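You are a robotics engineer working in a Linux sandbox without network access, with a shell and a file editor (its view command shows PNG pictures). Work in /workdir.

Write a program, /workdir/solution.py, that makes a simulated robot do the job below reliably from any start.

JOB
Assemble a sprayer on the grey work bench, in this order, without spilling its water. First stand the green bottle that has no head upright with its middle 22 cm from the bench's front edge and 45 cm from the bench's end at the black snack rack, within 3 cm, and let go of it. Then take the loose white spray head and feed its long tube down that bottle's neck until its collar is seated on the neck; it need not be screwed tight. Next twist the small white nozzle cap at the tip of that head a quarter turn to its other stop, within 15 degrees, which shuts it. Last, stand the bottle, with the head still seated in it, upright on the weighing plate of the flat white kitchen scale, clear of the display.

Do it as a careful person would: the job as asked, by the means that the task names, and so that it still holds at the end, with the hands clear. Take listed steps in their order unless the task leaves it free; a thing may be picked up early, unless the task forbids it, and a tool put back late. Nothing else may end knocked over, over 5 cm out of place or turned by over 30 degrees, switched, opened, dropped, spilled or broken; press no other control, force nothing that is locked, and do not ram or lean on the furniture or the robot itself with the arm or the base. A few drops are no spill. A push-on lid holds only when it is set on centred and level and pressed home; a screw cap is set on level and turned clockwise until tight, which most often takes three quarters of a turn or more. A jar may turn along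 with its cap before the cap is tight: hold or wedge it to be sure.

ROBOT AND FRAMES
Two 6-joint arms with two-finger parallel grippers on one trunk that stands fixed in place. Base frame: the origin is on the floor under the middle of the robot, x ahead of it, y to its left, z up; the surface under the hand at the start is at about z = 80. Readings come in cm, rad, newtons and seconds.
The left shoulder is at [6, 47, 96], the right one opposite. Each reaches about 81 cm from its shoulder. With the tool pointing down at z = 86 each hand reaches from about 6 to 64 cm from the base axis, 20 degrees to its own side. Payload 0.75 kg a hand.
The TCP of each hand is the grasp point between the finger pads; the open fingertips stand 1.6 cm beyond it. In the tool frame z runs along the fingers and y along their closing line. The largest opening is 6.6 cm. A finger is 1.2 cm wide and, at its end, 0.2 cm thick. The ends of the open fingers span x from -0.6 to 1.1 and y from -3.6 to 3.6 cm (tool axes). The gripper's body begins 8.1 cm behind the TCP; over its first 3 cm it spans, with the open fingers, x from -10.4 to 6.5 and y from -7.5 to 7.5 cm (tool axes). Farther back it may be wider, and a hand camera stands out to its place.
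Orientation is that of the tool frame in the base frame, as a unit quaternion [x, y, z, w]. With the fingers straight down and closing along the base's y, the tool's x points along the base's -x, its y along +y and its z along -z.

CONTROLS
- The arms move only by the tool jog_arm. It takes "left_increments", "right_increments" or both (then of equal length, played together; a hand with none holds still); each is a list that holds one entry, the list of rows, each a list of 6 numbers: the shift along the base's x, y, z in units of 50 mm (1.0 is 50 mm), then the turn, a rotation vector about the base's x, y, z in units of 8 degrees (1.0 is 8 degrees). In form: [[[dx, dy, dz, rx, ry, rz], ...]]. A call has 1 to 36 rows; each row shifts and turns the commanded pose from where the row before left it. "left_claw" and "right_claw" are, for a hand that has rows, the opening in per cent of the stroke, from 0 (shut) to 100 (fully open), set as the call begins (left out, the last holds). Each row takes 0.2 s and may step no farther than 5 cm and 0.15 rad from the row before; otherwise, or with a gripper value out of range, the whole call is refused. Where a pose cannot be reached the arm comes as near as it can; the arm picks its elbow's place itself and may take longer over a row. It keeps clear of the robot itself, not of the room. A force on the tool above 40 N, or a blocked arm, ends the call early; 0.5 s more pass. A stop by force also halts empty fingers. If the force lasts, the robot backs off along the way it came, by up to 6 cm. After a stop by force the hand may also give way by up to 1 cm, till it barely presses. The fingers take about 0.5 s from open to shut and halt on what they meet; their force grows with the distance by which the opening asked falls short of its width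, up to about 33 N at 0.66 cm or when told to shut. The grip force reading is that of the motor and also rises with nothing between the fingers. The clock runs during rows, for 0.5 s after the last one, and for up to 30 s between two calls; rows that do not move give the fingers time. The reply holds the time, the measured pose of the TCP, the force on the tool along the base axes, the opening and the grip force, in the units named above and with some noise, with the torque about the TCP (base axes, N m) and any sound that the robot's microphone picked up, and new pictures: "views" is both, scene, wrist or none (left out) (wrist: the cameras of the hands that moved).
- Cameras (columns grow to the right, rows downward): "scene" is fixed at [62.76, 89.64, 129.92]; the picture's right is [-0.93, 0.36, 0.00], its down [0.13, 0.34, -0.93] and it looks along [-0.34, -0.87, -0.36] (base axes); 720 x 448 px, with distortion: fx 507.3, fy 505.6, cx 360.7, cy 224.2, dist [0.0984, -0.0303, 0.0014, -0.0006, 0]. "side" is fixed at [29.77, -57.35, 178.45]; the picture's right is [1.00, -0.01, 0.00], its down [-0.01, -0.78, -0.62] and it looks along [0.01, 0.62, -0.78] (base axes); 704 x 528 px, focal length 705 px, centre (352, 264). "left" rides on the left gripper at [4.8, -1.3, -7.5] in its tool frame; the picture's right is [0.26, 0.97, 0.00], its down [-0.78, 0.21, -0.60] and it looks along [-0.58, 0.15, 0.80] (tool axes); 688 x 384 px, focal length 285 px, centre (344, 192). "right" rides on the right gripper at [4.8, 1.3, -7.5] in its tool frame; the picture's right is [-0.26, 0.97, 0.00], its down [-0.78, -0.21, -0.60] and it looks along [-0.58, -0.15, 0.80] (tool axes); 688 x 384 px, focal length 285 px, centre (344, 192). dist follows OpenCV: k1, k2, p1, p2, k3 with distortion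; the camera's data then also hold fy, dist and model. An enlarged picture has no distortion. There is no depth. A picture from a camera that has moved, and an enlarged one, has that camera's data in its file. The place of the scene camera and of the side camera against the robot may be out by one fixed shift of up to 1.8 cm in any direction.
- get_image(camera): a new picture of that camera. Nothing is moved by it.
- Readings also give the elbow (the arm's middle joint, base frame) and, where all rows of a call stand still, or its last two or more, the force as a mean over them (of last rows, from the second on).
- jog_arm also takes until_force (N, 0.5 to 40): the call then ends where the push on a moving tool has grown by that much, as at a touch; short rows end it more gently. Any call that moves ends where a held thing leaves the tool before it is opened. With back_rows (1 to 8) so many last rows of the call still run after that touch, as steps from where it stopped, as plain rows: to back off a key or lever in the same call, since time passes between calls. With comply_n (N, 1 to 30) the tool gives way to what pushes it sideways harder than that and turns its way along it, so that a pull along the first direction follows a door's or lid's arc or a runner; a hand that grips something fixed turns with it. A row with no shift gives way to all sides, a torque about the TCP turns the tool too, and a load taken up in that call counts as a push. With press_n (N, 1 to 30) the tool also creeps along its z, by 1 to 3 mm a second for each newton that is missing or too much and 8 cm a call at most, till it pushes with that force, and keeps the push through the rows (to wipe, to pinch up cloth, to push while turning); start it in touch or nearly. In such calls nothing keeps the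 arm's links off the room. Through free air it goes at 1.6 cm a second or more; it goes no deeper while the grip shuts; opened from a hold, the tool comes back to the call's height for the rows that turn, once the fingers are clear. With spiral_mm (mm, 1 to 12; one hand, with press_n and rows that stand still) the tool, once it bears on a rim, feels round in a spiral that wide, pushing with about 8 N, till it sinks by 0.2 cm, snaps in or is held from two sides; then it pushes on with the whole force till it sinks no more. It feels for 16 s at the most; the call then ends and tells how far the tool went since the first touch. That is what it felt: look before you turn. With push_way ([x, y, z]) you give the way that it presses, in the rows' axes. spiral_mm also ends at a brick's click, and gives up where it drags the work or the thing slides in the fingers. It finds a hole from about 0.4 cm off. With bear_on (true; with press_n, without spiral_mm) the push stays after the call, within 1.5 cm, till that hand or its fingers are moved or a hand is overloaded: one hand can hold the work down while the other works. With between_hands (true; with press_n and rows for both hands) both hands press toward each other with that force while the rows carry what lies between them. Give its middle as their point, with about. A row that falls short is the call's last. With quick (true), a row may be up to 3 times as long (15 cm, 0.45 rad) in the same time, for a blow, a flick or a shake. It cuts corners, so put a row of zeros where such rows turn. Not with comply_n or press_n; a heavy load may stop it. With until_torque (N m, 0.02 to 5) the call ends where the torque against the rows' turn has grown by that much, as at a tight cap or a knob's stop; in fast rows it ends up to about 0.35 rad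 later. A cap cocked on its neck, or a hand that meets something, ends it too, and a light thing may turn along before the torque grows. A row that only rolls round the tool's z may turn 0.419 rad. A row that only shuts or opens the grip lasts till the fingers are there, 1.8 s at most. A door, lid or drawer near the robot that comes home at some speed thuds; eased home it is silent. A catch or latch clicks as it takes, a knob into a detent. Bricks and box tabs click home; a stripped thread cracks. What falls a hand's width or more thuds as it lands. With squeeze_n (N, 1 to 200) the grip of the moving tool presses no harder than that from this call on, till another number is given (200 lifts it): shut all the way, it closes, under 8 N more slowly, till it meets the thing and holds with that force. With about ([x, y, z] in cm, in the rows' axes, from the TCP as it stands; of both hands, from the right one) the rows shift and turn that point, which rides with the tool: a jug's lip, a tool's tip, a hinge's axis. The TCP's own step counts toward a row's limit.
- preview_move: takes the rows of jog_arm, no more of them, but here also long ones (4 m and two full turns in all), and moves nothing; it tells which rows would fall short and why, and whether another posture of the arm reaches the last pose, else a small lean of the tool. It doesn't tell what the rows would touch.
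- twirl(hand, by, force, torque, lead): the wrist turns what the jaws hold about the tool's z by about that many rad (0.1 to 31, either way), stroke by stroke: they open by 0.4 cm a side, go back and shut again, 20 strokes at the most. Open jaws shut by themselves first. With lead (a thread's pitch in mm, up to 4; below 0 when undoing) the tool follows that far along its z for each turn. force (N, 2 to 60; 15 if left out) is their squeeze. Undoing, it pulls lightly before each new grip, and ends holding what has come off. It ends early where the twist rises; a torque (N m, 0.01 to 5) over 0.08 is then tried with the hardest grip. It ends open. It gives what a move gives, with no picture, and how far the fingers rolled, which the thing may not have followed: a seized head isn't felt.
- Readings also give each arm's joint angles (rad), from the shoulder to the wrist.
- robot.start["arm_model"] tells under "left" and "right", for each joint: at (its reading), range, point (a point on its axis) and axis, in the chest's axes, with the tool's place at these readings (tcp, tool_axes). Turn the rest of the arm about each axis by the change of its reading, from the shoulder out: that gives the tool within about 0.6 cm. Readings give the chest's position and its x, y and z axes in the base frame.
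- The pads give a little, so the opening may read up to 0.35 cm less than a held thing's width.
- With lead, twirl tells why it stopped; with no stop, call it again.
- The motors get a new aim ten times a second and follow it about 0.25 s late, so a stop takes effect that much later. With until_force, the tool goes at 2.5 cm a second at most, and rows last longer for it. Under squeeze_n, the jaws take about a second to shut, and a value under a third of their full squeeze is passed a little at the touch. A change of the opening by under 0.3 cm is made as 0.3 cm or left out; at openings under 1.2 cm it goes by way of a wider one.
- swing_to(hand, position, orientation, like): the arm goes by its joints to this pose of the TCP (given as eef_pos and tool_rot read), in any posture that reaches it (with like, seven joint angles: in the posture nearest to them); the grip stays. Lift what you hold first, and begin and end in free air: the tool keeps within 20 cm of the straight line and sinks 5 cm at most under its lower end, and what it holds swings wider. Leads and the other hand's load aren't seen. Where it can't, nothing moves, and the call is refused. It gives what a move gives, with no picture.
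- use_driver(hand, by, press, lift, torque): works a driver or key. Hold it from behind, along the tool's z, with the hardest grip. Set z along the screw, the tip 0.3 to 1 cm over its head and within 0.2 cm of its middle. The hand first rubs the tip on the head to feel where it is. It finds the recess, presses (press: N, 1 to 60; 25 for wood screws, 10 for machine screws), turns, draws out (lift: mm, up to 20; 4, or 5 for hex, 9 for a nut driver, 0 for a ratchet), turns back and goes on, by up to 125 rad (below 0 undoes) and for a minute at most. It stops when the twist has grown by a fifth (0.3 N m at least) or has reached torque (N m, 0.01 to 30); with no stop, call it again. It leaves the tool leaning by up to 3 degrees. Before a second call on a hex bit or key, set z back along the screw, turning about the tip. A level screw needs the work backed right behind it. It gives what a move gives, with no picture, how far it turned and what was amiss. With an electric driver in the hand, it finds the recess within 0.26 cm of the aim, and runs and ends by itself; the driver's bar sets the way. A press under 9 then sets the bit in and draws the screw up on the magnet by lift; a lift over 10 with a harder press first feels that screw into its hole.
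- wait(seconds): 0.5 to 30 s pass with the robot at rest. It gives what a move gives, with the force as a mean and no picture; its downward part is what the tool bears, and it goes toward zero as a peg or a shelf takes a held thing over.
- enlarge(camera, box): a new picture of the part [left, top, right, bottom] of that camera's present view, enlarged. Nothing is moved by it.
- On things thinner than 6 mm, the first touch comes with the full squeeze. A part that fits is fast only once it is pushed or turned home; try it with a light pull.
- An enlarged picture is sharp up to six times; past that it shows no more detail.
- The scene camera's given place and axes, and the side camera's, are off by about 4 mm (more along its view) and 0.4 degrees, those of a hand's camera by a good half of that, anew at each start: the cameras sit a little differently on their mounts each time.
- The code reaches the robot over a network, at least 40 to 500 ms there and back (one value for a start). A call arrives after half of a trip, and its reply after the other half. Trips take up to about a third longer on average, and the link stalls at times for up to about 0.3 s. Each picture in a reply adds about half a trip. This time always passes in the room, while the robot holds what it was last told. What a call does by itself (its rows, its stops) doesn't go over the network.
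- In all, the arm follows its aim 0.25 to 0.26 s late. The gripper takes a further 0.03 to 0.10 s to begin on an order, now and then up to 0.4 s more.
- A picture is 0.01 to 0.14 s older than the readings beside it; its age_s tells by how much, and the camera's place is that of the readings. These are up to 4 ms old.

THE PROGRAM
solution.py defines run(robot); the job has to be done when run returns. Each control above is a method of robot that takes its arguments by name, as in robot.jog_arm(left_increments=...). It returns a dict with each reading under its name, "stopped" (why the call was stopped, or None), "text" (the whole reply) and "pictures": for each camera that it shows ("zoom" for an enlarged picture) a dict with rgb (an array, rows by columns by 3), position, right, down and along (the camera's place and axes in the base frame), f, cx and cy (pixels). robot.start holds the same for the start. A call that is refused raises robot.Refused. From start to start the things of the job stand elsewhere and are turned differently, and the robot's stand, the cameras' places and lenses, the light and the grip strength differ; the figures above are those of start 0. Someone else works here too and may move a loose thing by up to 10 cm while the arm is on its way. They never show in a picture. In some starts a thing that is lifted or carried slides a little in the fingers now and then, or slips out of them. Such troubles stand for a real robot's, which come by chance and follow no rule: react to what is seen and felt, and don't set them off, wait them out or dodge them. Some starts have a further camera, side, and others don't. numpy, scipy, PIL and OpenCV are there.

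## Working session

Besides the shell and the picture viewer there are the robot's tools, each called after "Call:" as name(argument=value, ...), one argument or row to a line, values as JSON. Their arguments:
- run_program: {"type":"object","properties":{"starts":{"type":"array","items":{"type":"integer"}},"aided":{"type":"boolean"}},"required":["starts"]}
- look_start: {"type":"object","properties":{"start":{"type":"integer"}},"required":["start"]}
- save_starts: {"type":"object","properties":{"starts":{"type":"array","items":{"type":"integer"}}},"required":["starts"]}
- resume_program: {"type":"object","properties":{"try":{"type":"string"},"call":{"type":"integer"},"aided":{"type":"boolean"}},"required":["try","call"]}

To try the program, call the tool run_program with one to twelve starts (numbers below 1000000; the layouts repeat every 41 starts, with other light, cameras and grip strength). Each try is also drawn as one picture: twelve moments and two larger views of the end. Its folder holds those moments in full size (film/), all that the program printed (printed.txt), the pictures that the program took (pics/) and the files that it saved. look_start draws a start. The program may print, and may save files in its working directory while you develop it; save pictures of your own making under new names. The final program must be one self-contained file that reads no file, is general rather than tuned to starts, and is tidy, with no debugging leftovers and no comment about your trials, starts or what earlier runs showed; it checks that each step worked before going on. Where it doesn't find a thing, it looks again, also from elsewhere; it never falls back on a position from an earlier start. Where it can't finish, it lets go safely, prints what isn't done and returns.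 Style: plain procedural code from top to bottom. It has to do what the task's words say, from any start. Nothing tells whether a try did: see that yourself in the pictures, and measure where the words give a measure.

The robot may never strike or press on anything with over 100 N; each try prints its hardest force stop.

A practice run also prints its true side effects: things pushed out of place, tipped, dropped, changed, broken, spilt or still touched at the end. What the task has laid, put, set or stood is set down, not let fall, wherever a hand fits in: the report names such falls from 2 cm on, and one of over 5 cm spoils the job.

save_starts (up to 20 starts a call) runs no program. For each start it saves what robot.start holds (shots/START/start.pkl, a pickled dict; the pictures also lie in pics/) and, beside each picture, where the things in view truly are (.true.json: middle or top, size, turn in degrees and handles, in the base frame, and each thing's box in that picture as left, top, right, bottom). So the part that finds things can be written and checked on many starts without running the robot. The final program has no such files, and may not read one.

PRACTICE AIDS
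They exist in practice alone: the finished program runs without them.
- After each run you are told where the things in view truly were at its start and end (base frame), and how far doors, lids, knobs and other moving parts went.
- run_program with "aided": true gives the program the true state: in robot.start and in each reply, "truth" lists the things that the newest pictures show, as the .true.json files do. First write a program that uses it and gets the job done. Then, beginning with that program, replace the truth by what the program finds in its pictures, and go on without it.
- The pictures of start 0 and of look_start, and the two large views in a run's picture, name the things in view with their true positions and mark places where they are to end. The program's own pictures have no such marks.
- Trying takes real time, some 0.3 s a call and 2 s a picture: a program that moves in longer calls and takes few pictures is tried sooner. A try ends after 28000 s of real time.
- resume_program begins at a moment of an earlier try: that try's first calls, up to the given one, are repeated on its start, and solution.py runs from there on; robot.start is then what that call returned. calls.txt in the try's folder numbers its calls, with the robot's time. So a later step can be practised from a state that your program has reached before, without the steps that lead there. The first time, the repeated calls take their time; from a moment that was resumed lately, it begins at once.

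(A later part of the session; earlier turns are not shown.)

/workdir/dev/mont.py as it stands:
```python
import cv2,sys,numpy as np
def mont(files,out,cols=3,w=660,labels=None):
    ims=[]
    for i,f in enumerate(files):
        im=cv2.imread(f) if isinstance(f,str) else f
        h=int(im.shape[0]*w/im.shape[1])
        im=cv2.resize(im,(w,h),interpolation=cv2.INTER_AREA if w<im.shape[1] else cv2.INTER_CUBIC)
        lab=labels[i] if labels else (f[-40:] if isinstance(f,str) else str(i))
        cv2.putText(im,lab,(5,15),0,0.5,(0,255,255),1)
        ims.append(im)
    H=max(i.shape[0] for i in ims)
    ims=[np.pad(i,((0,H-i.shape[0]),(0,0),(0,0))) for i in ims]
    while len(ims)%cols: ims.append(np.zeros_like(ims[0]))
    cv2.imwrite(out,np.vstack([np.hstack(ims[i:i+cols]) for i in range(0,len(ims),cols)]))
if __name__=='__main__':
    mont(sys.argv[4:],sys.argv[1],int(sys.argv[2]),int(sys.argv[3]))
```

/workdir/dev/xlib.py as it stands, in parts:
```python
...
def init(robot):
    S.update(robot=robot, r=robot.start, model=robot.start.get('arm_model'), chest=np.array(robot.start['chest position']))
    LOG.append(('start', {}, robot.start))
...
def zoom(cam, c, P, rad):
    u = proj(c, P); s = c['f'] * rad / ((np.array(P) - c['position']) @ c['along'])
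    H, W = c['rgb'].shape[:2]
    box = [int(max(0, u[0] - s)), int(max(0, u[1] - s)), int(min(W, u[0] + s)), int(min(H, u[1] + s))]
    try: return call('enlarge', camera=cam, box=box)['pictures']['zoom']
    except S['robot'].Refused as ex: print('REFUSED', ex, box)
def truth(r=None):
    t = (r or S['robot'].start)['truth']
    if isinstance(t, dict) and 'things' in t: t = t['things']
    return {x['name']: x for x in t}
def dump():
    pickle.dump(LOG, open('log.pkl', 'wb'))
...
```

View /workdir/pics/m1.png

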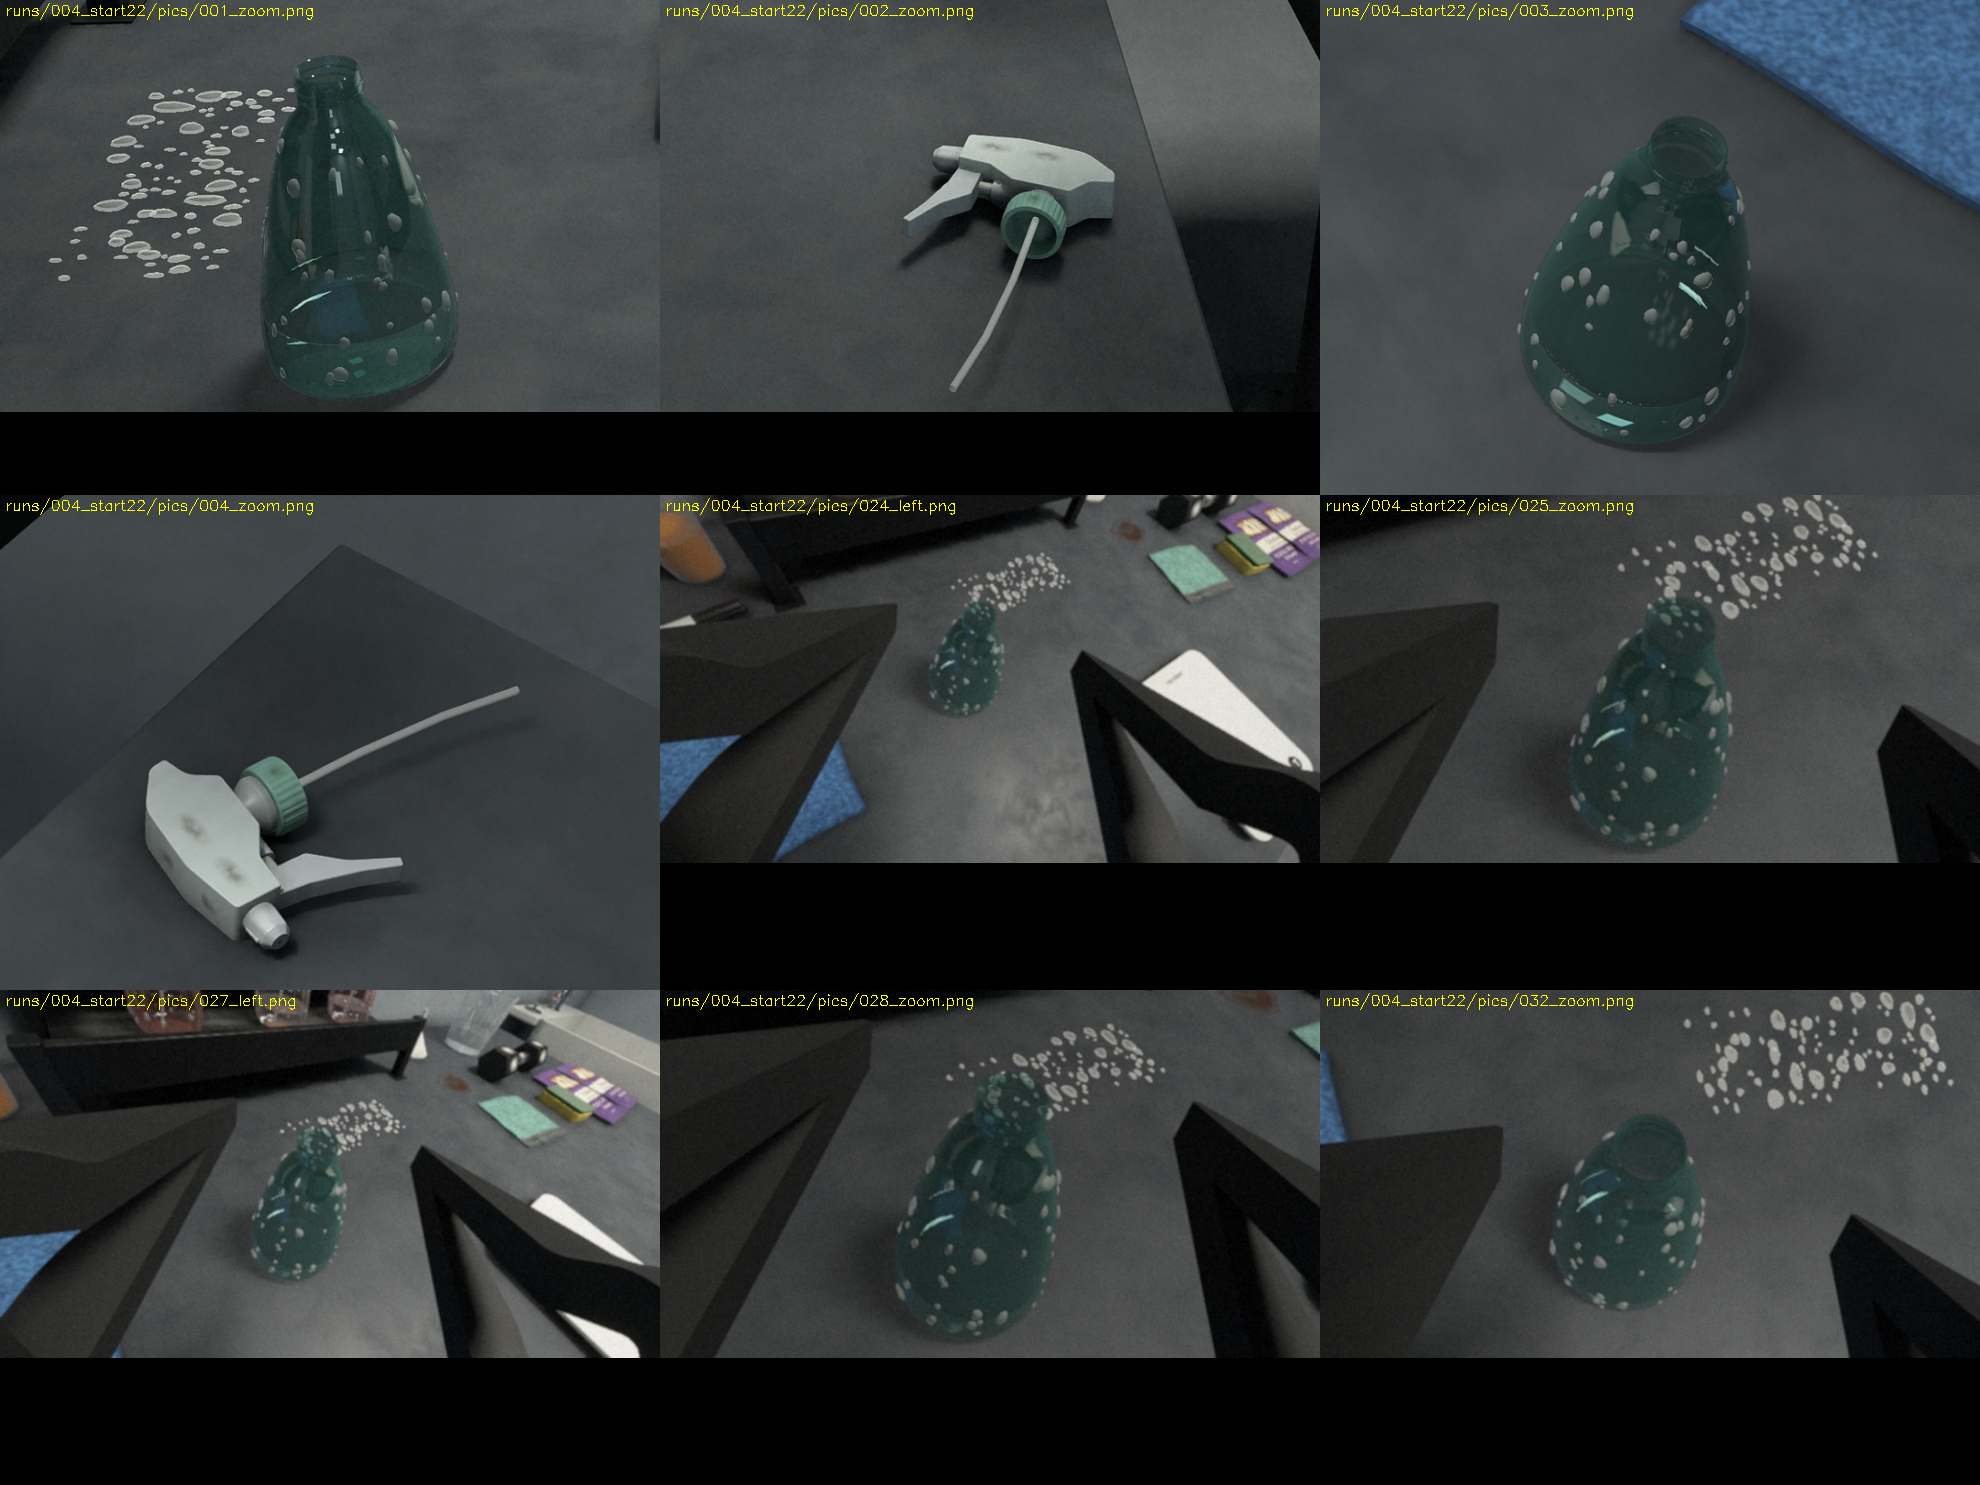

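```bash
cd /workdir; cat > dev/e2.py <<'E'
def run(robot):
    init(robot)
    try: body(robot)
    finally: dump()
def body(robot):
    T = truth(); B = np.array(T['green spray bottle']['centre']); N = np.array(T["green bottle's nozzle"]['centre']); H = np.array(T['hooded spray head']['centre'])
    P = robot.start['pictures']
    for cam in ('scene', 'side'):
        zoom(cam, P[cam], B, 8)
        zoom(cam, P[cam], (H * .75 + N * .25), 11)
        zoom(cam, P[cam], (H * .4 + N * .6), 6)
E
cat dev/xlib.py dev/e2.py > solution.py
```

```text
(no output)
```

Call:
run_program(
  starts=[0,2,14,23,39,8,4,19,25,33,18,24],
  aided=true,
)

```text
start 0: the program ran to its end; ended at 1 s after 6 calls; force stops 0; side effects: none; picture: runs/005_start0/film.png
truly, at the start (base frame, cm): green spray bottle middle [54.6, 16.8, 87.1], turned 36.0 degrees; strip for the arms' bases top [40.0, -19.0, 80.0], turned -90.0 degrees; hooded spray head middle [30.2, 41.7, 82.5], turned -94.0 degrees; green bottle's nozzle middle [29.7, 35.4, 89.6], turned to 90.0 degrees (shut 0.0, open 90.0); kitchen scale pan top [41.3, -12.0, 81.8], turned -90.0 degrees; trigger middle [29.9, 38.5, 87.8], turned to -0.0 degrees (shut 0.0, open 20.0); kitchen scale tare button middle [30.9, -17.5, 81.9], slid to -0.0 (shut 0.0, open 0.2)
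truly, at the end (base frame, cm): green spray bottle middle [54.6, 16.8, 87.1], turned 36.0 degrees; strip for the arms' bases top [40.0, -19.0, 80.0], turned -90.0 degrees; hooded spray head middle [30.2, 41.7, 82.5], turned -94.0 degrees; green bottle's nozzle middle [29.7, 35.4, 89.6], turned to 90.0 degrees (shut 0.0, open 90.0); kitchen scale pan top [41.3, -12.0, 81.8], turned -90.0 degrees; trigger middle [29.9, 38.5, 87.8], turned to -0.0 degrees (shut 0.0, open 20.0); kitchen scale tare button middle [30.9, -17.5, 81.9], slid to -0.0 (shut 0.0, open 0.2)
truly, parts that move: green bottle's nozzle turns from 0 (shut) to 90 (open) degrees: 90 at the start, 90 to 90 on the way, 90 at the end; trigger turns from 0 (shut) to 20 (open) degrees: -0 at the start, -0 to -0 on the way, -0 at the end; kitchen scale tare button slides from 0 (shut) to 2 (open) mm: -0 at the start, -0 to -0 on the way, -0 at the end

start 2: the program ran to its end; ended at 1 s after 6 calls; force stops 0; side effects: none; picture: runs/005_start2/film.png
truly, at the start (base frame, cm): green spray bottle middle [61.6, 6.9, 87.1], turned 156.0 degrees; strip for the arms' bases top [40.0, -29.0, 80.0], turned -90.0 degrees; hooded spray head middle [29.6, 22.2, 89.6], turned 101.0 degrees; green bottle's nozzle middle [30.6, 17.3, 81.4], turned to 90.0 degrees (shut 0.0, open 90.0); kitchen scale pan top [40.1, -22.0, 81.8], turned -90.0 degrees; trigger middle [30.4, 18.2, 84.9], turned to -0.0 degrees (shut 0.0, open 20.0); kitchen scale middle [38.3, -22.0, 80.9], turned -90.0 degrees; kitchen scale tare button middle [29.7, -27.5, 81.9], slid to -0.0 (shut 0.0, open 0.2)
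truly, at the end (base frame, cm): green spray bottle middle [61.6, 6.9, 87.1], turned 156.0 degrees; strip for the arms' bases top [40.0, -29.0, 80.0], turned -90.0 degrees; hooded spray head middle [29.6, 22.2, 89.6], turned 101.0 degrees; green bottle's nozzle middle [30.6, 17.3, 81.4], turned to 90.0 degrees (shut 0.0, open 90.0); kitchen scale pan top [40.1, -22.0, 81.8], turned -90.0 degrees; trigger middle [30.4, 18.2, 84.9], turned to -0.0 degrees (shut 0.0, open 20.0); kitchen scale middle [38.3, -22.0, 80.9], turned -90.0 degrees; kitchen scale tare button middle [29.7, -27.5, 81.9], slid to -0.0 (shut 0.0, open 0.2)
truly, parts that move: green bottle's nozzle turns from 0 (shut) to 90 (open) degrees: 90 at the start, 90 to 90 on the way, 90 at the end; trigger turns from 0 (shut) to 20 (open) degrees: -0 at the start, -0 to -0 on the way, -0 at the end; kitchen scale tare button slides from 0 (shut) to 2 (open) mm: -0 at the start, -0 to -0 on the way, -0 at the end

start 14: the program ran to its end; ended at 1 s after 6 calls; force stops 0; side effects: none; picture: runs/005_start14/film.png
truly, at the start (base frame, cm): green spray bottle middle [70.5, 19.7, 87.1], turned -158.0 degrees; strip for the arms' bases top [35.0, -19.0, 80.0], turned -90.0 degrees; hooded spray head middle [43.8, 33.2, 89.6], turned 118.0 degrees; green bottle's nozzle middle [45.6, 29.7, 81.0], turned to 90.0 degrees (shut 0.0, open 90.0); kitchen scale pan top [55.3, -12.0, 81.8], turned -90.0 degrees; trigger middle [45.4, 30.1, 84.5], turned to -0.0 degrees (shut 0.0, open 20.0); sponge middle [57.0, -56.0, 81.6]
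truly, at the end (base frame, cm): green spray bottle middle [70.5, 19.7, 87.1], turned -158.0 degrees; strip for the arms' bases top [35.0, -19.0, 80.0], turned -90.0 degrees; hooded spray head middle [43.8, 33.2, 89.6], turned 118.0 degrees; green bottle's nozzle middle [45.6, 29.7, 81.0], turned to 90.0 degrees (shut 0.0, open 90.0); kitchen scale pan top [55.3, -12.0, 81.8], turned -90.0 degrees; trigger middle [45.4, 30.1, 84.5], turned to -0.0 degrees (shut 0.0, open 20.0); sponge middle [57.0, -56.0, 81.6]
truly, parts that move: green bottle's nozzle turns from 0 (shut) to 90 (open) degrees: 90 at the start, 90 to 90 on the way, 90 at the end; trigger turns from 0 (shut) to 20 (open) degrees: -0 at the start, -0 to -0 on the way, -0 at the end

start 23: the program ran to its end; ended at 1 s after 6 calls; force stops 0; side effects: none; picture: runs/005_start23/film.png
truly, at the start (base frame, cm): green spray bottle middle [69.5, 13.7, 87.1], turned 102.0 degrees; strip for the arms' bases top [35.0, -24.0, 80.0], turned -90.0 degrees; hooded spray head middle [39.5, 28.3, 89.4], turned 78.0 degrees; green bottle's nozzle middle [38.3, 22.5, 81.9], turned to 90.0 degrees (shut 0.0, open 90.0); kitchen scale pan top [49.9, -17.0, 81.8], turned -90.0 degrees; trigger middle [38.5, 23.8, 85.3], turned to -0.0 degrees (shut 0.0, open 20.0); kitchen scale tare button middle [39.5, -22.5, 81.9], slid to -0.0 (shut 0.0, open 0.2); kitchen scale middle [48.1, -17.0, 80.9], turned -90.0 degrees
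truly, at the end (base frame, cm): green spray bottle middle [69.5, 13.7, 87.1], turned 102.0 degrees; strip for the arms' bases top [35.0, -24.0, 80.0], turned -90.0 degrees; hooded spray head middle [39.5, 28.3, 89.4], turned 78.0 degrees; green bottle's nozzle middle [38.3, 22.5, 81.9], turned to 90.0 degrees (shut 0.0, open 90.0); kitchen scale pan top [49.9, -17.0, 81.8], turned -90.0 degrees; trigger middle [38.5, 23.8, 85.3], turned to -0.0 degrees (shut 0.0, open 20.0); kitchen scale tare button middle [39.5, -22.5, 81.9], slid to -0.0 (shut 0.0, open 0.2); kitchen scale middle [48.1, -17.0, 80.9], turned -90.0 degrees
truly, parts that move: green bottle's nozzle turns from 0 (shut) to 90 (open) degrees: 90 at the start, 90 to 90 on the way, 90 at the end; trigger turns from 0 (shut) to 20 (open) degrees: -0 at the start, -0 to -0 on the way, -0 at the end; kitchen scale tare button slides from 0 (shut) to 2 (open) mm: -0 at the start, -0 to -0 on the way, -0 at the end

start 39: the program ran to its end; ended at 1 s after 6 calls; force stops 0; side effects: none; picture: runs/005_start39/film.png
truly, at the start (base frame, cm): green spray bottle middle [60.7, 11.4, 87.1], turned -58.0 degrees; strip for the arms' bases top [40.0, -24.0, 80.0], turned -90.0 degrees; hooded spray head middle [54.2, 32.2, 82.0], turned 136.0 degrees; green bottle's nozzle middle [52.5, 22.8, 81.3], turned to 90.0 degrees (shut 0.0, open 90.0); kitchen scale pan top [58.3, -17.0, 81.8], turned -90.0 degrees; kitchen scale tare button middle [47.9, -22.5, 81.9], slid to -0.0 (shut 0.0, open 0.2); kitchen scale middle [56.5, -17.0, 80.9], turned -90.0 degrees; trigger middle [54.2, 26.0, 81.6], turned to -0.0 degrees (shut 0.0, open 20.0)
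truly, at the end (base frame, cm): green spray bottle middle [60.7, 11.4, 87.1], turned -58.0 degrees; strip for the arms' bases top [40.0, -24.0, 80.0], turned -90.0 degrees; hooded spray head middle [54.2, 32.2, 82.0], turned 136.0 degrees; green bottle's nozzle middle [52.5, 22.8, 81.3], turned to 90.0 degrees (shut 0.0, open 90.0); kitchen scale pan top [58.3, -17.0, 81.8], turned -90.0 degrees; kitchen scale tare button middle [47.9, -22.5, 81.9], slid to -0.0 (shut 0.0, open 0.2); kitchen scale middle [56.5, -17.0, 80.9], turned -90.0 degrees; trigger middle [54.2, 26.0, 81.6], turned to -0.0 degrees (shut 0.0, open 20.0)
truly, parts that move: green bottle's nozzle turns from 0 (shut) to 90 (open) degrees: 90 at the start, 90 to 90 on the way, 90 at the end; kitchen scale tare button slides from 0 (shut) to 2 (open) mm: -0 at the start, -0 to -0 on the way, -0 at the end; trigger turns from 0 (shut) to 20 (open) degrees: -0 at the start, -0 to -0 on the way, -0 at the end

start 8: the program ran to its end; ended at 1 s after 6 calls; force stops 0; side effects: none; picture: runs/005_start8/film.png
truly, at the start (base frame, cm): green spray bottle middle [66.1, 9.8, 87.1], turned 135.0 degrees; strip for the arms' bases top [40.0, -24.0, 80.0], turned -90.0 degrees; hooded spray head middle [56.3, 34.4, 82.7], turned -97.0 degrees; green bottle's nozzle middle [55.4, 27.9, 89.7], turned to 90.0 degrees (shut 0.0, open 90.0); kitchen scale pan top [67.4, -17.0, 81.8], turned -90.0 degrees; trigger middle [55.8, 31.0, 87.9], turned to -0.0 degrees (shut 0.0, open 20.0); kitchen scale tare button middle [57.0, -22.5, 81.9], slid to -0.0 (shut 0.0, open 0.2)
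truly, at the end (base frame, cm): green spray bottle middle [66.1, 9.8, 87.1], turned 135.0 degrees; strip for the arms' bases top [40.0, -24.0, 80.0], turned -90.0 degrees; hooded spray head middle [56.3, 34.4, 82.7], turned -97.0 degrees; green bottle's nozzle middle [55.4, 27.9, 89.7], turned to 90.0 degrees (shut 0.0, open 90.0); kitchen scale pan top [67.4, -17.0, 81.8], turned -90.0 degrees; trigger middle [55.8, 31.0, 87.9], turned to -0.0 degrees (shut 0.0, open 20.0); kitchen scale tare button middle [57.0, -22.5, 81.9], slid to -0.0 (shut 0.0, open 0.2)
truly, parts that move: green bottle's nozzle turns from 0 (shut) to 90 (open) degrees: 90 at the start, 90 to 90 on the way, 90 at the end; trigger turns from 0 (shut) to 20 (open) degrees: -0 at the start, -0 to -0 on the way, -0 at the end; kitchen scale tare button slides from 0 (shut) to 2 (open) mm: -0 at the start, -0 to -0 on the way, -0 at the end

start 4: the program ran to its end; ended at 1 s after 6 calls; force stops 0; side effects: none; picture: runs/005_start4/film.png
truly, at the start (base frame, cm): green spray bottle middle [58.1, 11.1, 87.1], turned -116.0 degrees; strip for the arms' bases top [35.0, -24.0, 80.0], turned -90.0 degrees; hooded spray head middle [28.0, 35.4, 82.5], turned -90.0 degrees; green bottle's nozzle middle [28.0, 29.1, 89.6], turned to 90.0 degrees (shut 0.0, open 90.0); kitchen scale pan top [39.3, -17.0, 81.8], turned -90.0 degrees; trigger middle [28.0, 32.2, 87.8], turned to -0.0 degrees (shut 0.0, open 20.0); kitchen scale tare button middle [28.9, -22.5, 81.9], slid to -0.0 (shut 0.0, open 0.2); kitchen scale middle [37.5, -17.0, 80.9], turned -90.0 degrees
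truly, at the end (base frame, cm): green spray bottle middle [58.1, 11.1, 87.1], turned -116.0 degrees; strip for the arms' bases top [35.0, -24.0, 80.0], turned -90.0 degrees; hooded spray head middle [28.0, 35.4, 82.5], turned -90.0 degrees; green bottle's nozzle middle [28.0, 29.1, 89.6], turned to 90.0 degrees (shut 0.0, open 90.0); kitchen scale pan top [39.3, -17.0, 81.8], turned -90.0 degrees; trigger middle [28.0, 32.2, 87.8], turned to -0.0 degrees (shut 0.0, open 20.0); kitchen scale tare button middle [28.9, -22.5, 81.9], slid to -0.0 (shut 0.0, open 0.2); kitchen scale middle [37.5, -17.0, 80.9], turned -90.0 degrees
truly, parts that move: green bottle's nozzle turns from 0 (shut) to 90 (open) degrees: 90 at the start, 90 to 90 on the way, 90 at the end; trigger turns from 0 (shut) to 20 (open) degrees: -0 at the start, -0 to -0 on the way, -0 at the end; kitchen scale tare button slides from 0 (shut) to 2 (open) mm: -0 at the start, -0 to -0 on the way, -0 at the end

start 19: the program ran to its end; ended at 2 s after 6 calls; force stops 0; side effects: none; picture: runs/005_start19/film.png
truly, at the start (base frame, cm): green spray bottle middle [55.6, 14.7, 87.1], turned 175.0 degrees; strip for the arms' bases top [35.0, -19.0, 80.0], turned -90.0 degrees; hooded spray head middle [30.2, 39.6, 82.5], turned -94.0 degrees; green bottle's nozzle middle [29.8, 33.3, 89.6], turned to 90.0 degrees (shut 0.0, open 90.0); kitchen scale pan top [41.7, -12.0, 81.8], turned -90.0 degrees; trigger middle [30.0, 36.4, 87.8], turned to -0.0 degrees (shut 0.0, open 20.0); sponge middle [57.0, -56.0, 81.6]; kitchen scale tare button middle [31.3, -17.5, 81.9], slid to -0.0 (shut 0.0, open 0.2)
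truly, at the end (base frame, cm): green spray bottle middle [55.6, 14.7, 87.1], turned 175.0 degrees; strip for the arms' bases top [35.0, -19.0, 80.0], turned -90.0 degrees; hooded spray head middle [30.2, 39.6, 82.5], turned -94.0 degrees; green bottle's nozzle middle [29.8, 33.3, 89.6], turned to 90.0 degrees (shut 0.0, open 90.0); kitchen scale pan top [41.7, -12.0, 81.8], turned -90.0 degrees; trigger middle [30.0, 36.4, 87.8], turned to -0.0 degrees (shut 0.0, open 20.0); sponge middle [57.0, -56.0, 81.6]; kitchen scale tare button middle [31.3, -17.5, 81.9], slid to -0.0 (shut 0.0, open 0.2)
truly, parts that move: green bottle's nozzle turns from 0 (shut) to 90 (open) degrees: 90 at the start, 90 to 90 on the way, 90 at the end; trigger turns from 0 (shut) to 20 (open) degrees: -0 at the start, -0 to -0 on the way, -0 at the end; kitchen scale tare button slides from 0 (shut) to 2 (open) mm: -0 at the start, -0 to -0 on the way, -0 at the end

start 25: the program ran to its end; ended at 4 s after 6 calls; force stops 0; side effects: none; picture: runs/005_start25/film.png
truly, at the start (base frame, cm): green spray bottle middle [59.1, 9.5, 87.1], turned -172.0 degrees; strip for the arms' bases top [40.0, -24.0, 80.0], turned -90.0 degrees; hooded spray head middle [32.3, 36.0, 82.5], turned -90.0 degrees; green bottle's nozzle middle [32.3, 29.7, 89.6], turned to 90.0 degrees (shut 0.0, open 90.0); kitchen scale pan top [43.4, -17.0, 81.8], turned -90.0 degrees; trigger middle [32.3, 32.8, 87.8], turned to -0.0 degrees (shut 0.0, open 20.0); kitchen scale tare button middle [33.0, -22.5, 81.9], slid to -0.0 (shut 0.0, open 0.2)
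truly, at the end (base frame, cm): green spray bottle middle [59.1, 9.5, 87.1], turned -172.0 degrees; strip for the arms' bases top [40.0, -24.0, 80.0], turned -90.0 degrees; hooded spray head middle [32.3, 36.0, 82.5], turned -90.0 degrees; green bottle's nozzle middle [32.3, 29.7, 89.6], turned to 90.0 degrees (shut 0.0, open 90.0); kitchen scale pan top [43.4, -17.0, 81.8], turned -90.0 degrees; trigger middle [32.3, 32.8, 87.8], turned to -0.0 degrees (shut 0.0, open 20.0); kitchen scale tare button middle [33.0, -22.5, 81.9], slid to -0.0 (shut 0.0, open 0.2)
truly, parts that move: green bottle's nozzle turns from 0 (shut) to 90 (open) degrees: 90 at the start, 90 to 90 on the way, 90 at the end; trigger turns from 0 (shut) to 20 (open) degrees: -0 at the start, -0 to -0 on the way, -0 at the end; kitchen scale tare button slides from 0 (shut) to 2 (open) mm: -0 at the start, -0 to -0 on the way, -0 at the end

start 33: the program ran to its end; ended at 1 s after 6 calls; force stops 0; side effects: none; picture: runs/005_start33/film.png
truly, at the start (base frame, cm): green spray bottle middle [68.2, 14.7, 87.1], turned 52.0 degrees; strip for the arms' bases top [45.0, -24.0, 80.0], turned -90.0 degrees; hooded spray head middle [36.6, 35.5, 82.5], turned -91.0 degrees; green bottle's nozzle middle [36.5, 29.2, 89.6], turned to 90.0 degrees (shut 0.0, open 90.0); kitchen scale pan top [49.0, -17.0, 81.8], turned -90.0 degrees; trigger middle [36.6, 32.3, 87.8], turned to -0.0 degrees (shut 0.0, open 20.0); kitchen scale tare button middle [38.6, -22.5, 81.9], slid to -0.0 (shut 0.0, open 0.2); kitchen scale middle [47.2, -17.0, 80.9], turned -90.0 degrees
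truly, at the end (base frame, cm): green spray bottle middle [68.2, 14.7, 87.1], turned 52.0 degrees; strip for the arms' bases top [45.0, -24.0, 80.0], turned -90.0 degrees; hooded spray head middle [36.6, 35.5, 82.5], turned -91.0 degrees; green bottle's nozzle middle [36.5, 29.2, 89.6], turned to 90.0 degrees (shut 0.0, open 90.0); kitchen scale pan top [49.0, -17.0, 81.8], turned -90.0 degrees; trigger middle [36.6, 32.3, 87.8], turned to -0.0 degrees (shut 0.0, open 20.0); kitchen scale tare button middle [38.6, -22.5, 81.9], slid to -0.0 (shut 0.0, open 0.2); kitchen scale middle [47.2, -17.0, 80.9], turned -90.0 degrees
truly, parts that move: green bottle's nozzle turns from 0 (shut) to 90 (open) degrees: 90 at the start, 90 to 90 on the way, 90 at the end; trigger turns from 0 (shut) to 20 (open) degrees: -0 at the start, -0 to -0 on the way, -0 at the end; kitchen scale tare button slides from 0 (shut) to 2 (open) mm: -0 at the start, -0 to -0 on the way, -0 at the end

start 18: the program ran to its end; ended at 2 s after 6 calls; force stops 0; side effects: none; picture: runs/005_start18/film.png
truly, at the start (base frame, cm): green spray bottle middle [62.4, 13.9, 87.1], turned 44.0 degrees; strip for the arms' bases top [40.0, -24.0, 80.0], turned -90.0 degrees; hooded spray head middle [51.0, 35.4, 82.5], turned -88.0 degrees; green bottle's nozzle middle [51.2, 29.1, 89.6], turned to 90.0 degrees (shut 0.0, open 90.0); kitchen scale pan top [63.1, -17.0, 81.8], turned -90.0 degrees; trigger middle [51.1, 32.2, 87.8], turned to -0.0 degrees (shut 0.0, open 20.0); kitchen scale tare button middle [52.7, -22.5, 81.9], slid to -0.0 (shut 0.0, open 0.2)
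truly, at the end (base frame, cm): green spray bottle middle [62.4, 13.9, 87.1], turned 44.0 degrees; strip for the arms' bases top [40.0, -24.0, 80.0], turned -90.0 degrees; hooded spray head middle [51.0, 35.4, 82.5], turned -88.0 degrees; green bottle's nozzle middle [51.2, 29.1, 89.6], turned to 90.0 degrees (shut 0.0, open 90.0); kitchen scale pan top [63.1, -17.0, 81.8], turned -90.0 degrees; trigger middle [51.1, 32.2, 87.8], turned to -0.0 degrees (shut 0.0, open 20.0); kitchen scale tare button middle [52.7, -22.5, 81.9], slid to -0.0 (shut 0.0, open 0.2)
truly, parts that move: green bottle's nozzle turns from 0 (shut) to 90 (open) degrees: 90 at the start, 90 to 90 on the way, 90 at the end; trigger turns from 0 (shut) to 20 (open) degrees: -0 at the start, -0 to -0 on the way, -0 at the end; kitchen scale tare button slides from 0 (shut) to 2 (open) mm: -0 at the start, -0 to -0 on the way, -0 at the end

start 24: the program ran to its end; ended at 1 s after 6 calls; force stops 0; side effects: none; picture: runs/005_start24/film.png
truly, at the start (base frame, cm): green spray bottle middle [50.8, 5.1, 87.1], turned 100.0 degrees; strip for the arms' bases top [35.0, -29.0, 80.0], turned -90.0 degrees; hooded spray head middle [28.4, 31.0, 82.5], turned -90.0 degrees; green bottle's nozzle middle [28.4, 24.7, 89.6], turned to 90.0 degrees (shut 0.0, open 90.0); kitchen scale pan top [39.7, -22.0, 81.8], turned -90.0 degrees; trigger middle [28.4, 27.8, 87.8], turned to -0.0 degrees (shut 0.0, open 20.0); kitchen scale middle [37.9, -22.0, 80.9], turned -90.0 degrees; kitchen scale tare button middle [29.3, -27.5, 81.9], slid to -0.0 (shut 0.0, open 0.2)
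truly, at the end (base frame, cm): green spray bottle middle [50.8, 5.1, 87.1], turned 100.0 degrees; strip for the arms' bases top [35.0, -29.0, 80.0], turned -90.0 degrees; hooded spray head middle [28.4, 31.0, 82.5], turned -90.0 degrees; green bottle's nozzle middle [28.4, 24.7, 89.6], turned to 90.0 degrees (shut 0.0, open 90.0); kitchen scale pan top [39.7, -22.0, 81.8], turned -90.0 degrees; trigger middle [28.4, 27.8, 87.8], turned to -0.0 degrees (shut 0.0, open 20.0); kitchen scale middle [37.9, -22.0, 80.9], turned -90.0 degrees; kitchen scale tare button middle [29.3, -27.5, 81.9], slid to -0.0 (shut 0.0, open 0.2)
truly, parts that move: green bottle's nozzle turns from 0 (shut) to 90 (open) degrees: 90 at the start, 90 to 90 on the way, 90 at the end; trigger turns from 0 (shut) to 20 (open) degrees: -0 at the start, -0 to -0 on the way, -0 at the end; kitchen scale tare button slides from 0 (shut) to 2 (open) mm: -0 at the start, -0 to -0 on the way, -0 at the end
```

```bash
cd /workdir; F=""; for s in 2 23 39 25 33 18; do F="$F runs/005_start$s/pics/002_zoom.png runs/005_start$s/pics/005_zoom.png"; done; python3 dev/mont.py pics/m1.png 3 660 $F
```

```text
(no output)
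```

View /workdir/pics/m1.png

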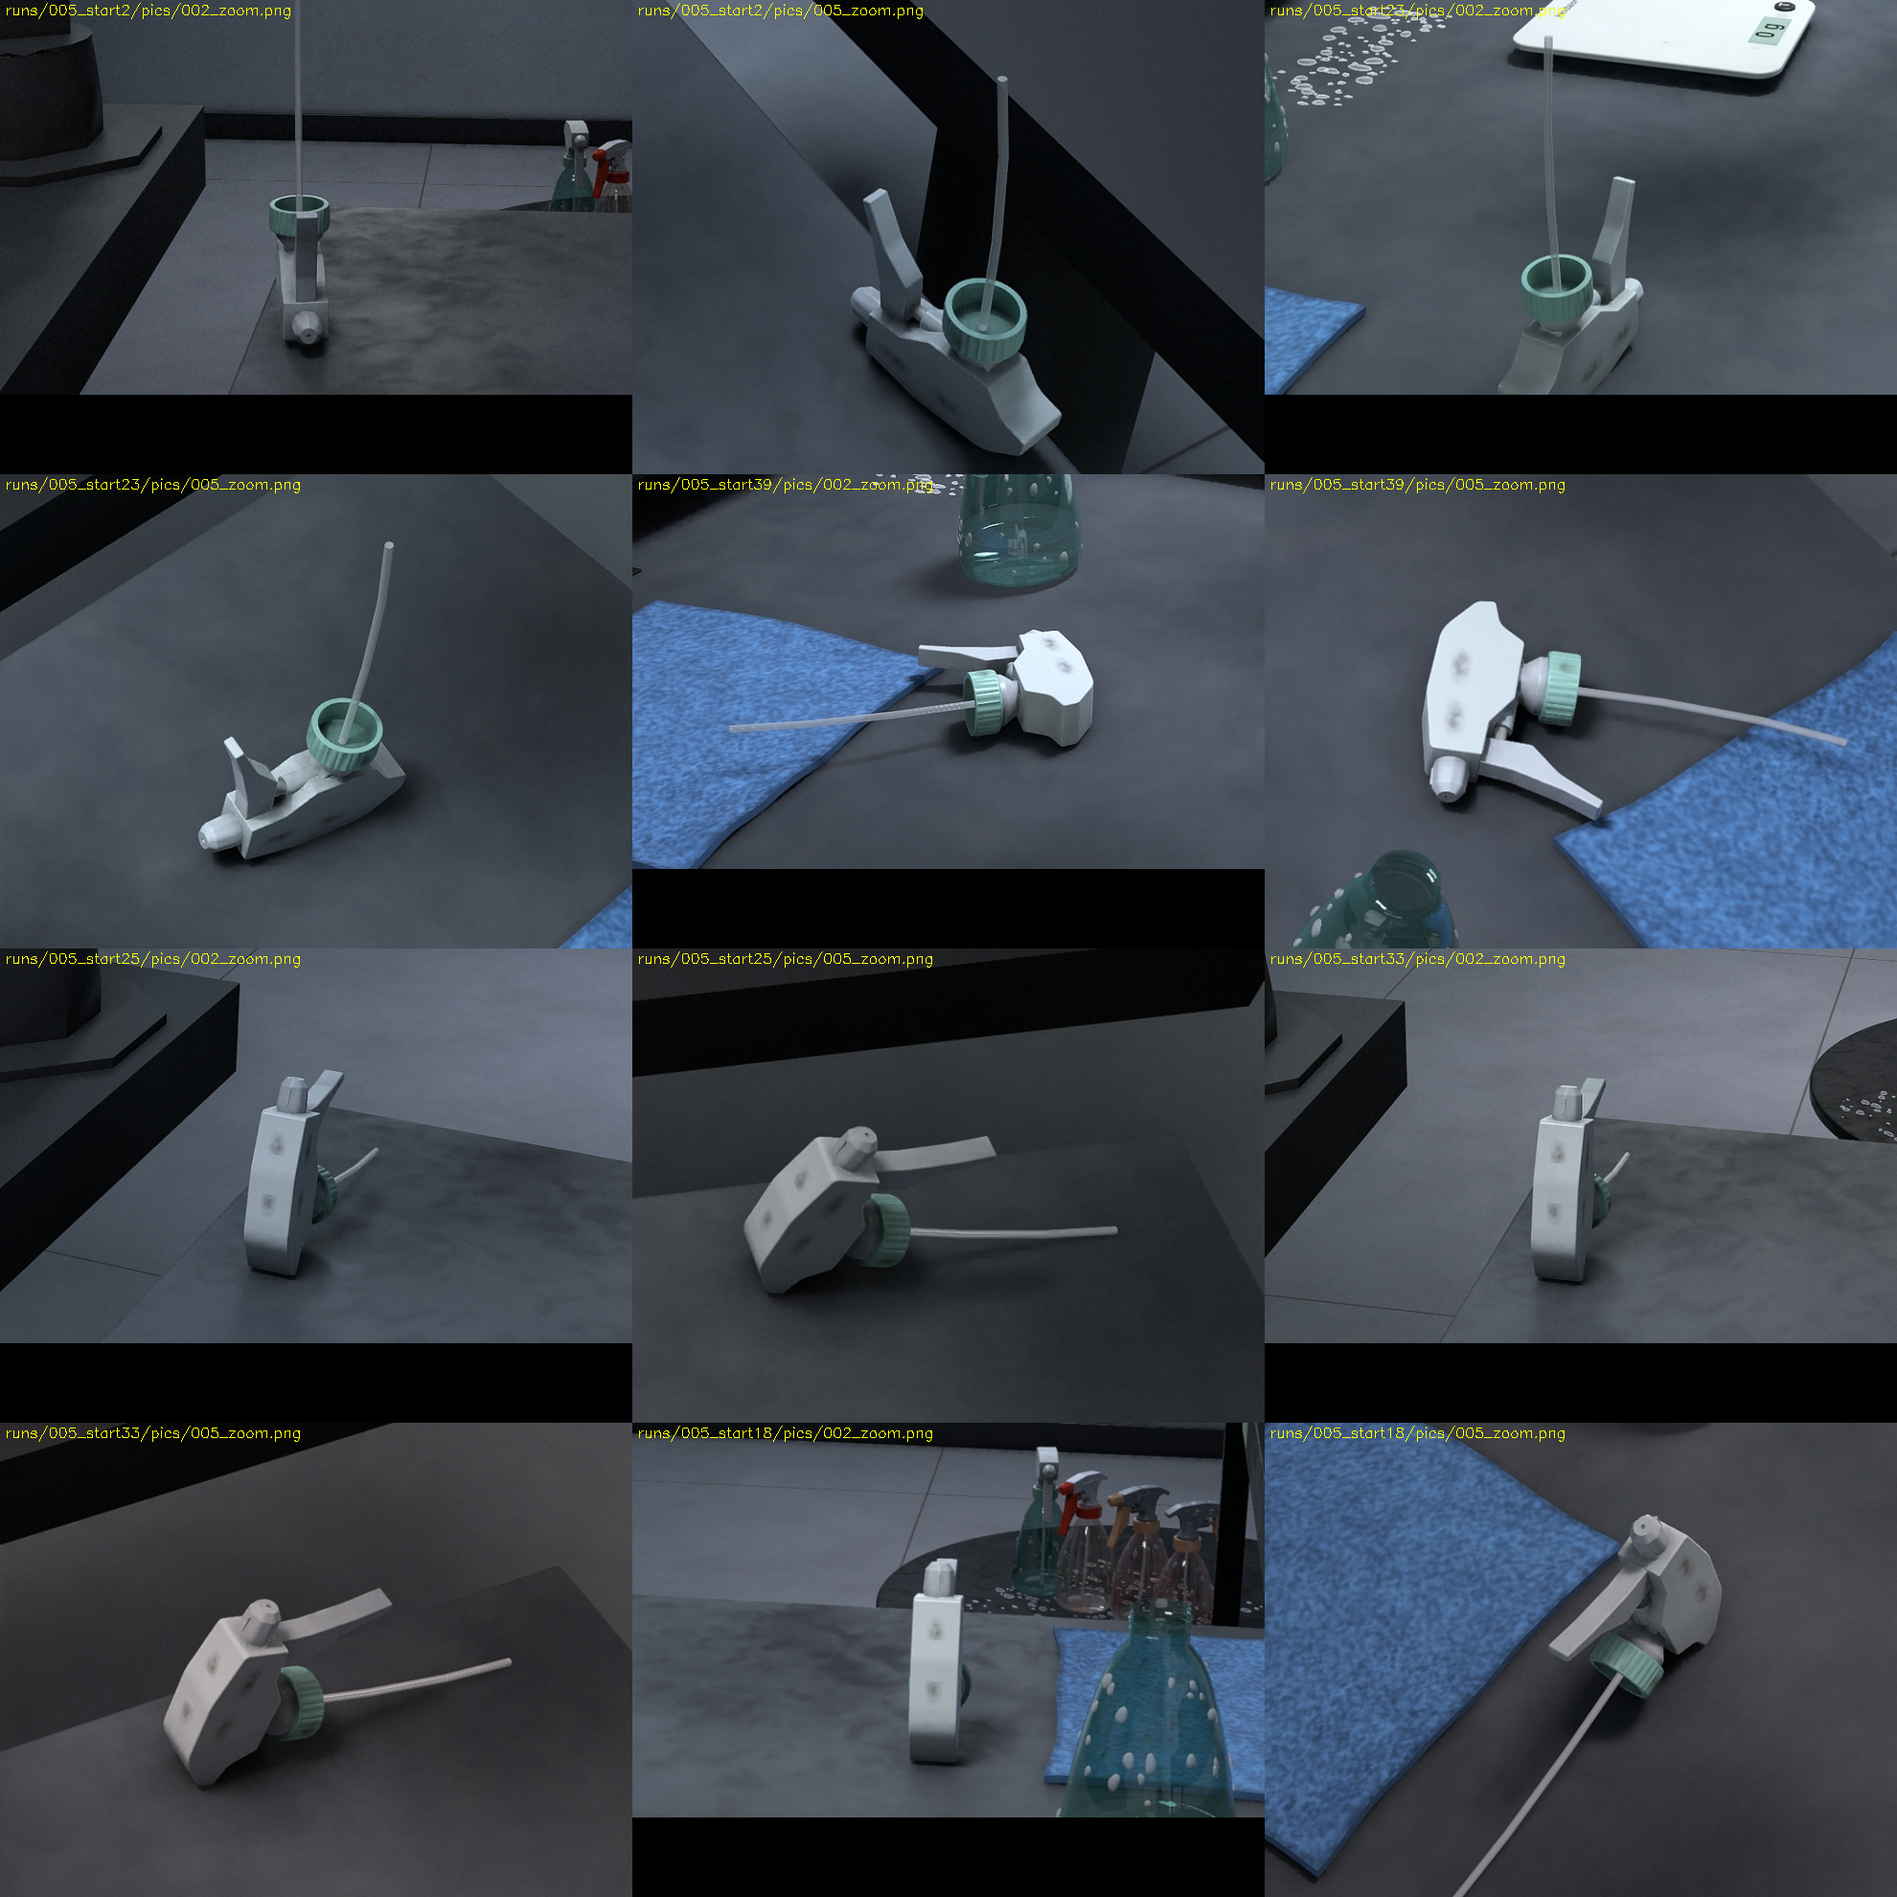

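```bash
cd /workdir; cat > dev/tl.py <<'E'
import pickle, numpy as np, cv2, glob
from scipy.spatial.transform import Rotation as Rot
np.set_printoptions(precision=2, suppress=True, linewidth=200)
def unit(v):
    v=np.asarray(v,float); return v/np.linalg.norm(v)
def load(run): return pickle.load(open(f'runs/{run}/log.pkl','rb'))
def proj(c, P):
    d = np.asarray(P, float) - c['position']
    z = d @ c['along']; x = d @ c['right'] / z; y = d @ c['down'] / z
    if c.get('dist') is not None:
        k1, k2, p1, p2, k3 = c['dist']; r2 = x * x + y * y; g = 1 + k1 * r2 + k2 * r2 ** 2 + k3 * r2 ** 3
        x, y = x * g + 2 * p1 * x * y + p2 * (r2 + 2 * x * x), y * g + p1 * (r2 + 2 * y * y) + 2 * p2 * x * y
    return np.stack([c['cx'] + c['f'] * x, c['cy'] + c.get('fy', c['f']) * y], -1)
def tdict(t):
    T={}
    for x in t:
        T.setdefault(x['name'],[]).append(x)
    return T
def head_truth(t):
    """returns R and nozzle pivot"""
    T=tdict(t); n=T["green bottle's nozzle"][0]
    tr=min(T['trigger'],key=lambda a:np.linalg.norm(np.array(a['pivot'])-n['pivot']))
    x=unit(n['axis']); y=np.array(tr['axis'],float); y=unit(y-x*(x@y))
    return np.c_[x,y,np.cross(x,y)], np.array(n['pivot'])
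def rectify(c,o,a,b,ra,rb,s):
    A,B=np.meshgrid(np.arange(ra[0],ra[1],1/s),np.arange(rb[1],rb[0],-1/s))
    u=proj(c,o+A[...,None]*a+B[...,None]*b).astype(np.float32)-.5
    im=cv2.remap(c['rgb'],u[...,0],u[...,1],cv2.INTER_CUBIC)[...,::-1].copy()
    im=np.clip(im.astype(float)*1.3,0,255).astype(np.uint8)
    ov=im.copy()
    for x in range(int(np.ceil(ra[0])),int(ra[1])+1):
        cv2.line(ov,(int((x-ra[0])*s),0),(int((x-ra[0])*s),im.shape[0]),(0,255,255),1); cv2.putText(im,str(x),(int((x-ra[0])*s)+2,12),0,.4,(0,255,255)); cv2.putText(ov,str(x),(int((x-ra[0])*s)+2,12),0,.4,(0,255,255))
    for y in range(int(np.ceil(rb[0])),int(rb[1])+1):
        cv2.line(ov,(0,int((rb[1]-y)*s)),(im.shape[1],int((rb[1]-y)*s)),(0,255,255),1); cv2.putText(im,str(y),(2,int((rb[1]-y)*s)-2),0,.4,(0,255,255)); cv2.putText(ov,str(y),(2,int((rb[1]-y)*s)-2),0,.4,(0,255,255))
    return cv2.addWeighted(im,.75,ov,.25,0)
E
cat > dev/a1.py <<'E'
from tl import *
out=[]
for run,k in (('005_start39',5),('004_start22',4)):
    L=load(run); R,p=head_truth(L[0][2]['truth']); c=L[k][2]['pictures']['zoom']
    print(R,p, (c['position']-p)@R)
    out.append(rectify(c,p,R[:,0],R[:,2],(-11,3),(-19,4),50))
cv2.imwrite('pics/m1.png',np.hstack(out))
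for s in (0,2,14,23,39,8,4,19):
    L=load(f'005_start{s}'); t=L[0][2]['truth']; R,p=head_truth(t); T=tdict(t)
    print([(np.array(v)-p)@R for v in (T['hooded spray head'][0]['centre'],T["green bottle's nozzle"][0]['centre'],T["green bottle's nozzle"][0]['handles'][0],T['trigger'][0]['pivot'],T['trigger'][0]['centre'])],p[2],R[2])
E
PYTHONPATH=dev python3 dev/a1.py
```

```text
Traceback (most recent call last):
  File "/workdir/dev/a1.py", line 1, in <module>
    from tl import *
  File "/workdir/dev/tl.py", line 1, in <module>
    import pickle, numpy as np, cv2, glob
ModuleNotFoundError: No module named 'cv2'
```

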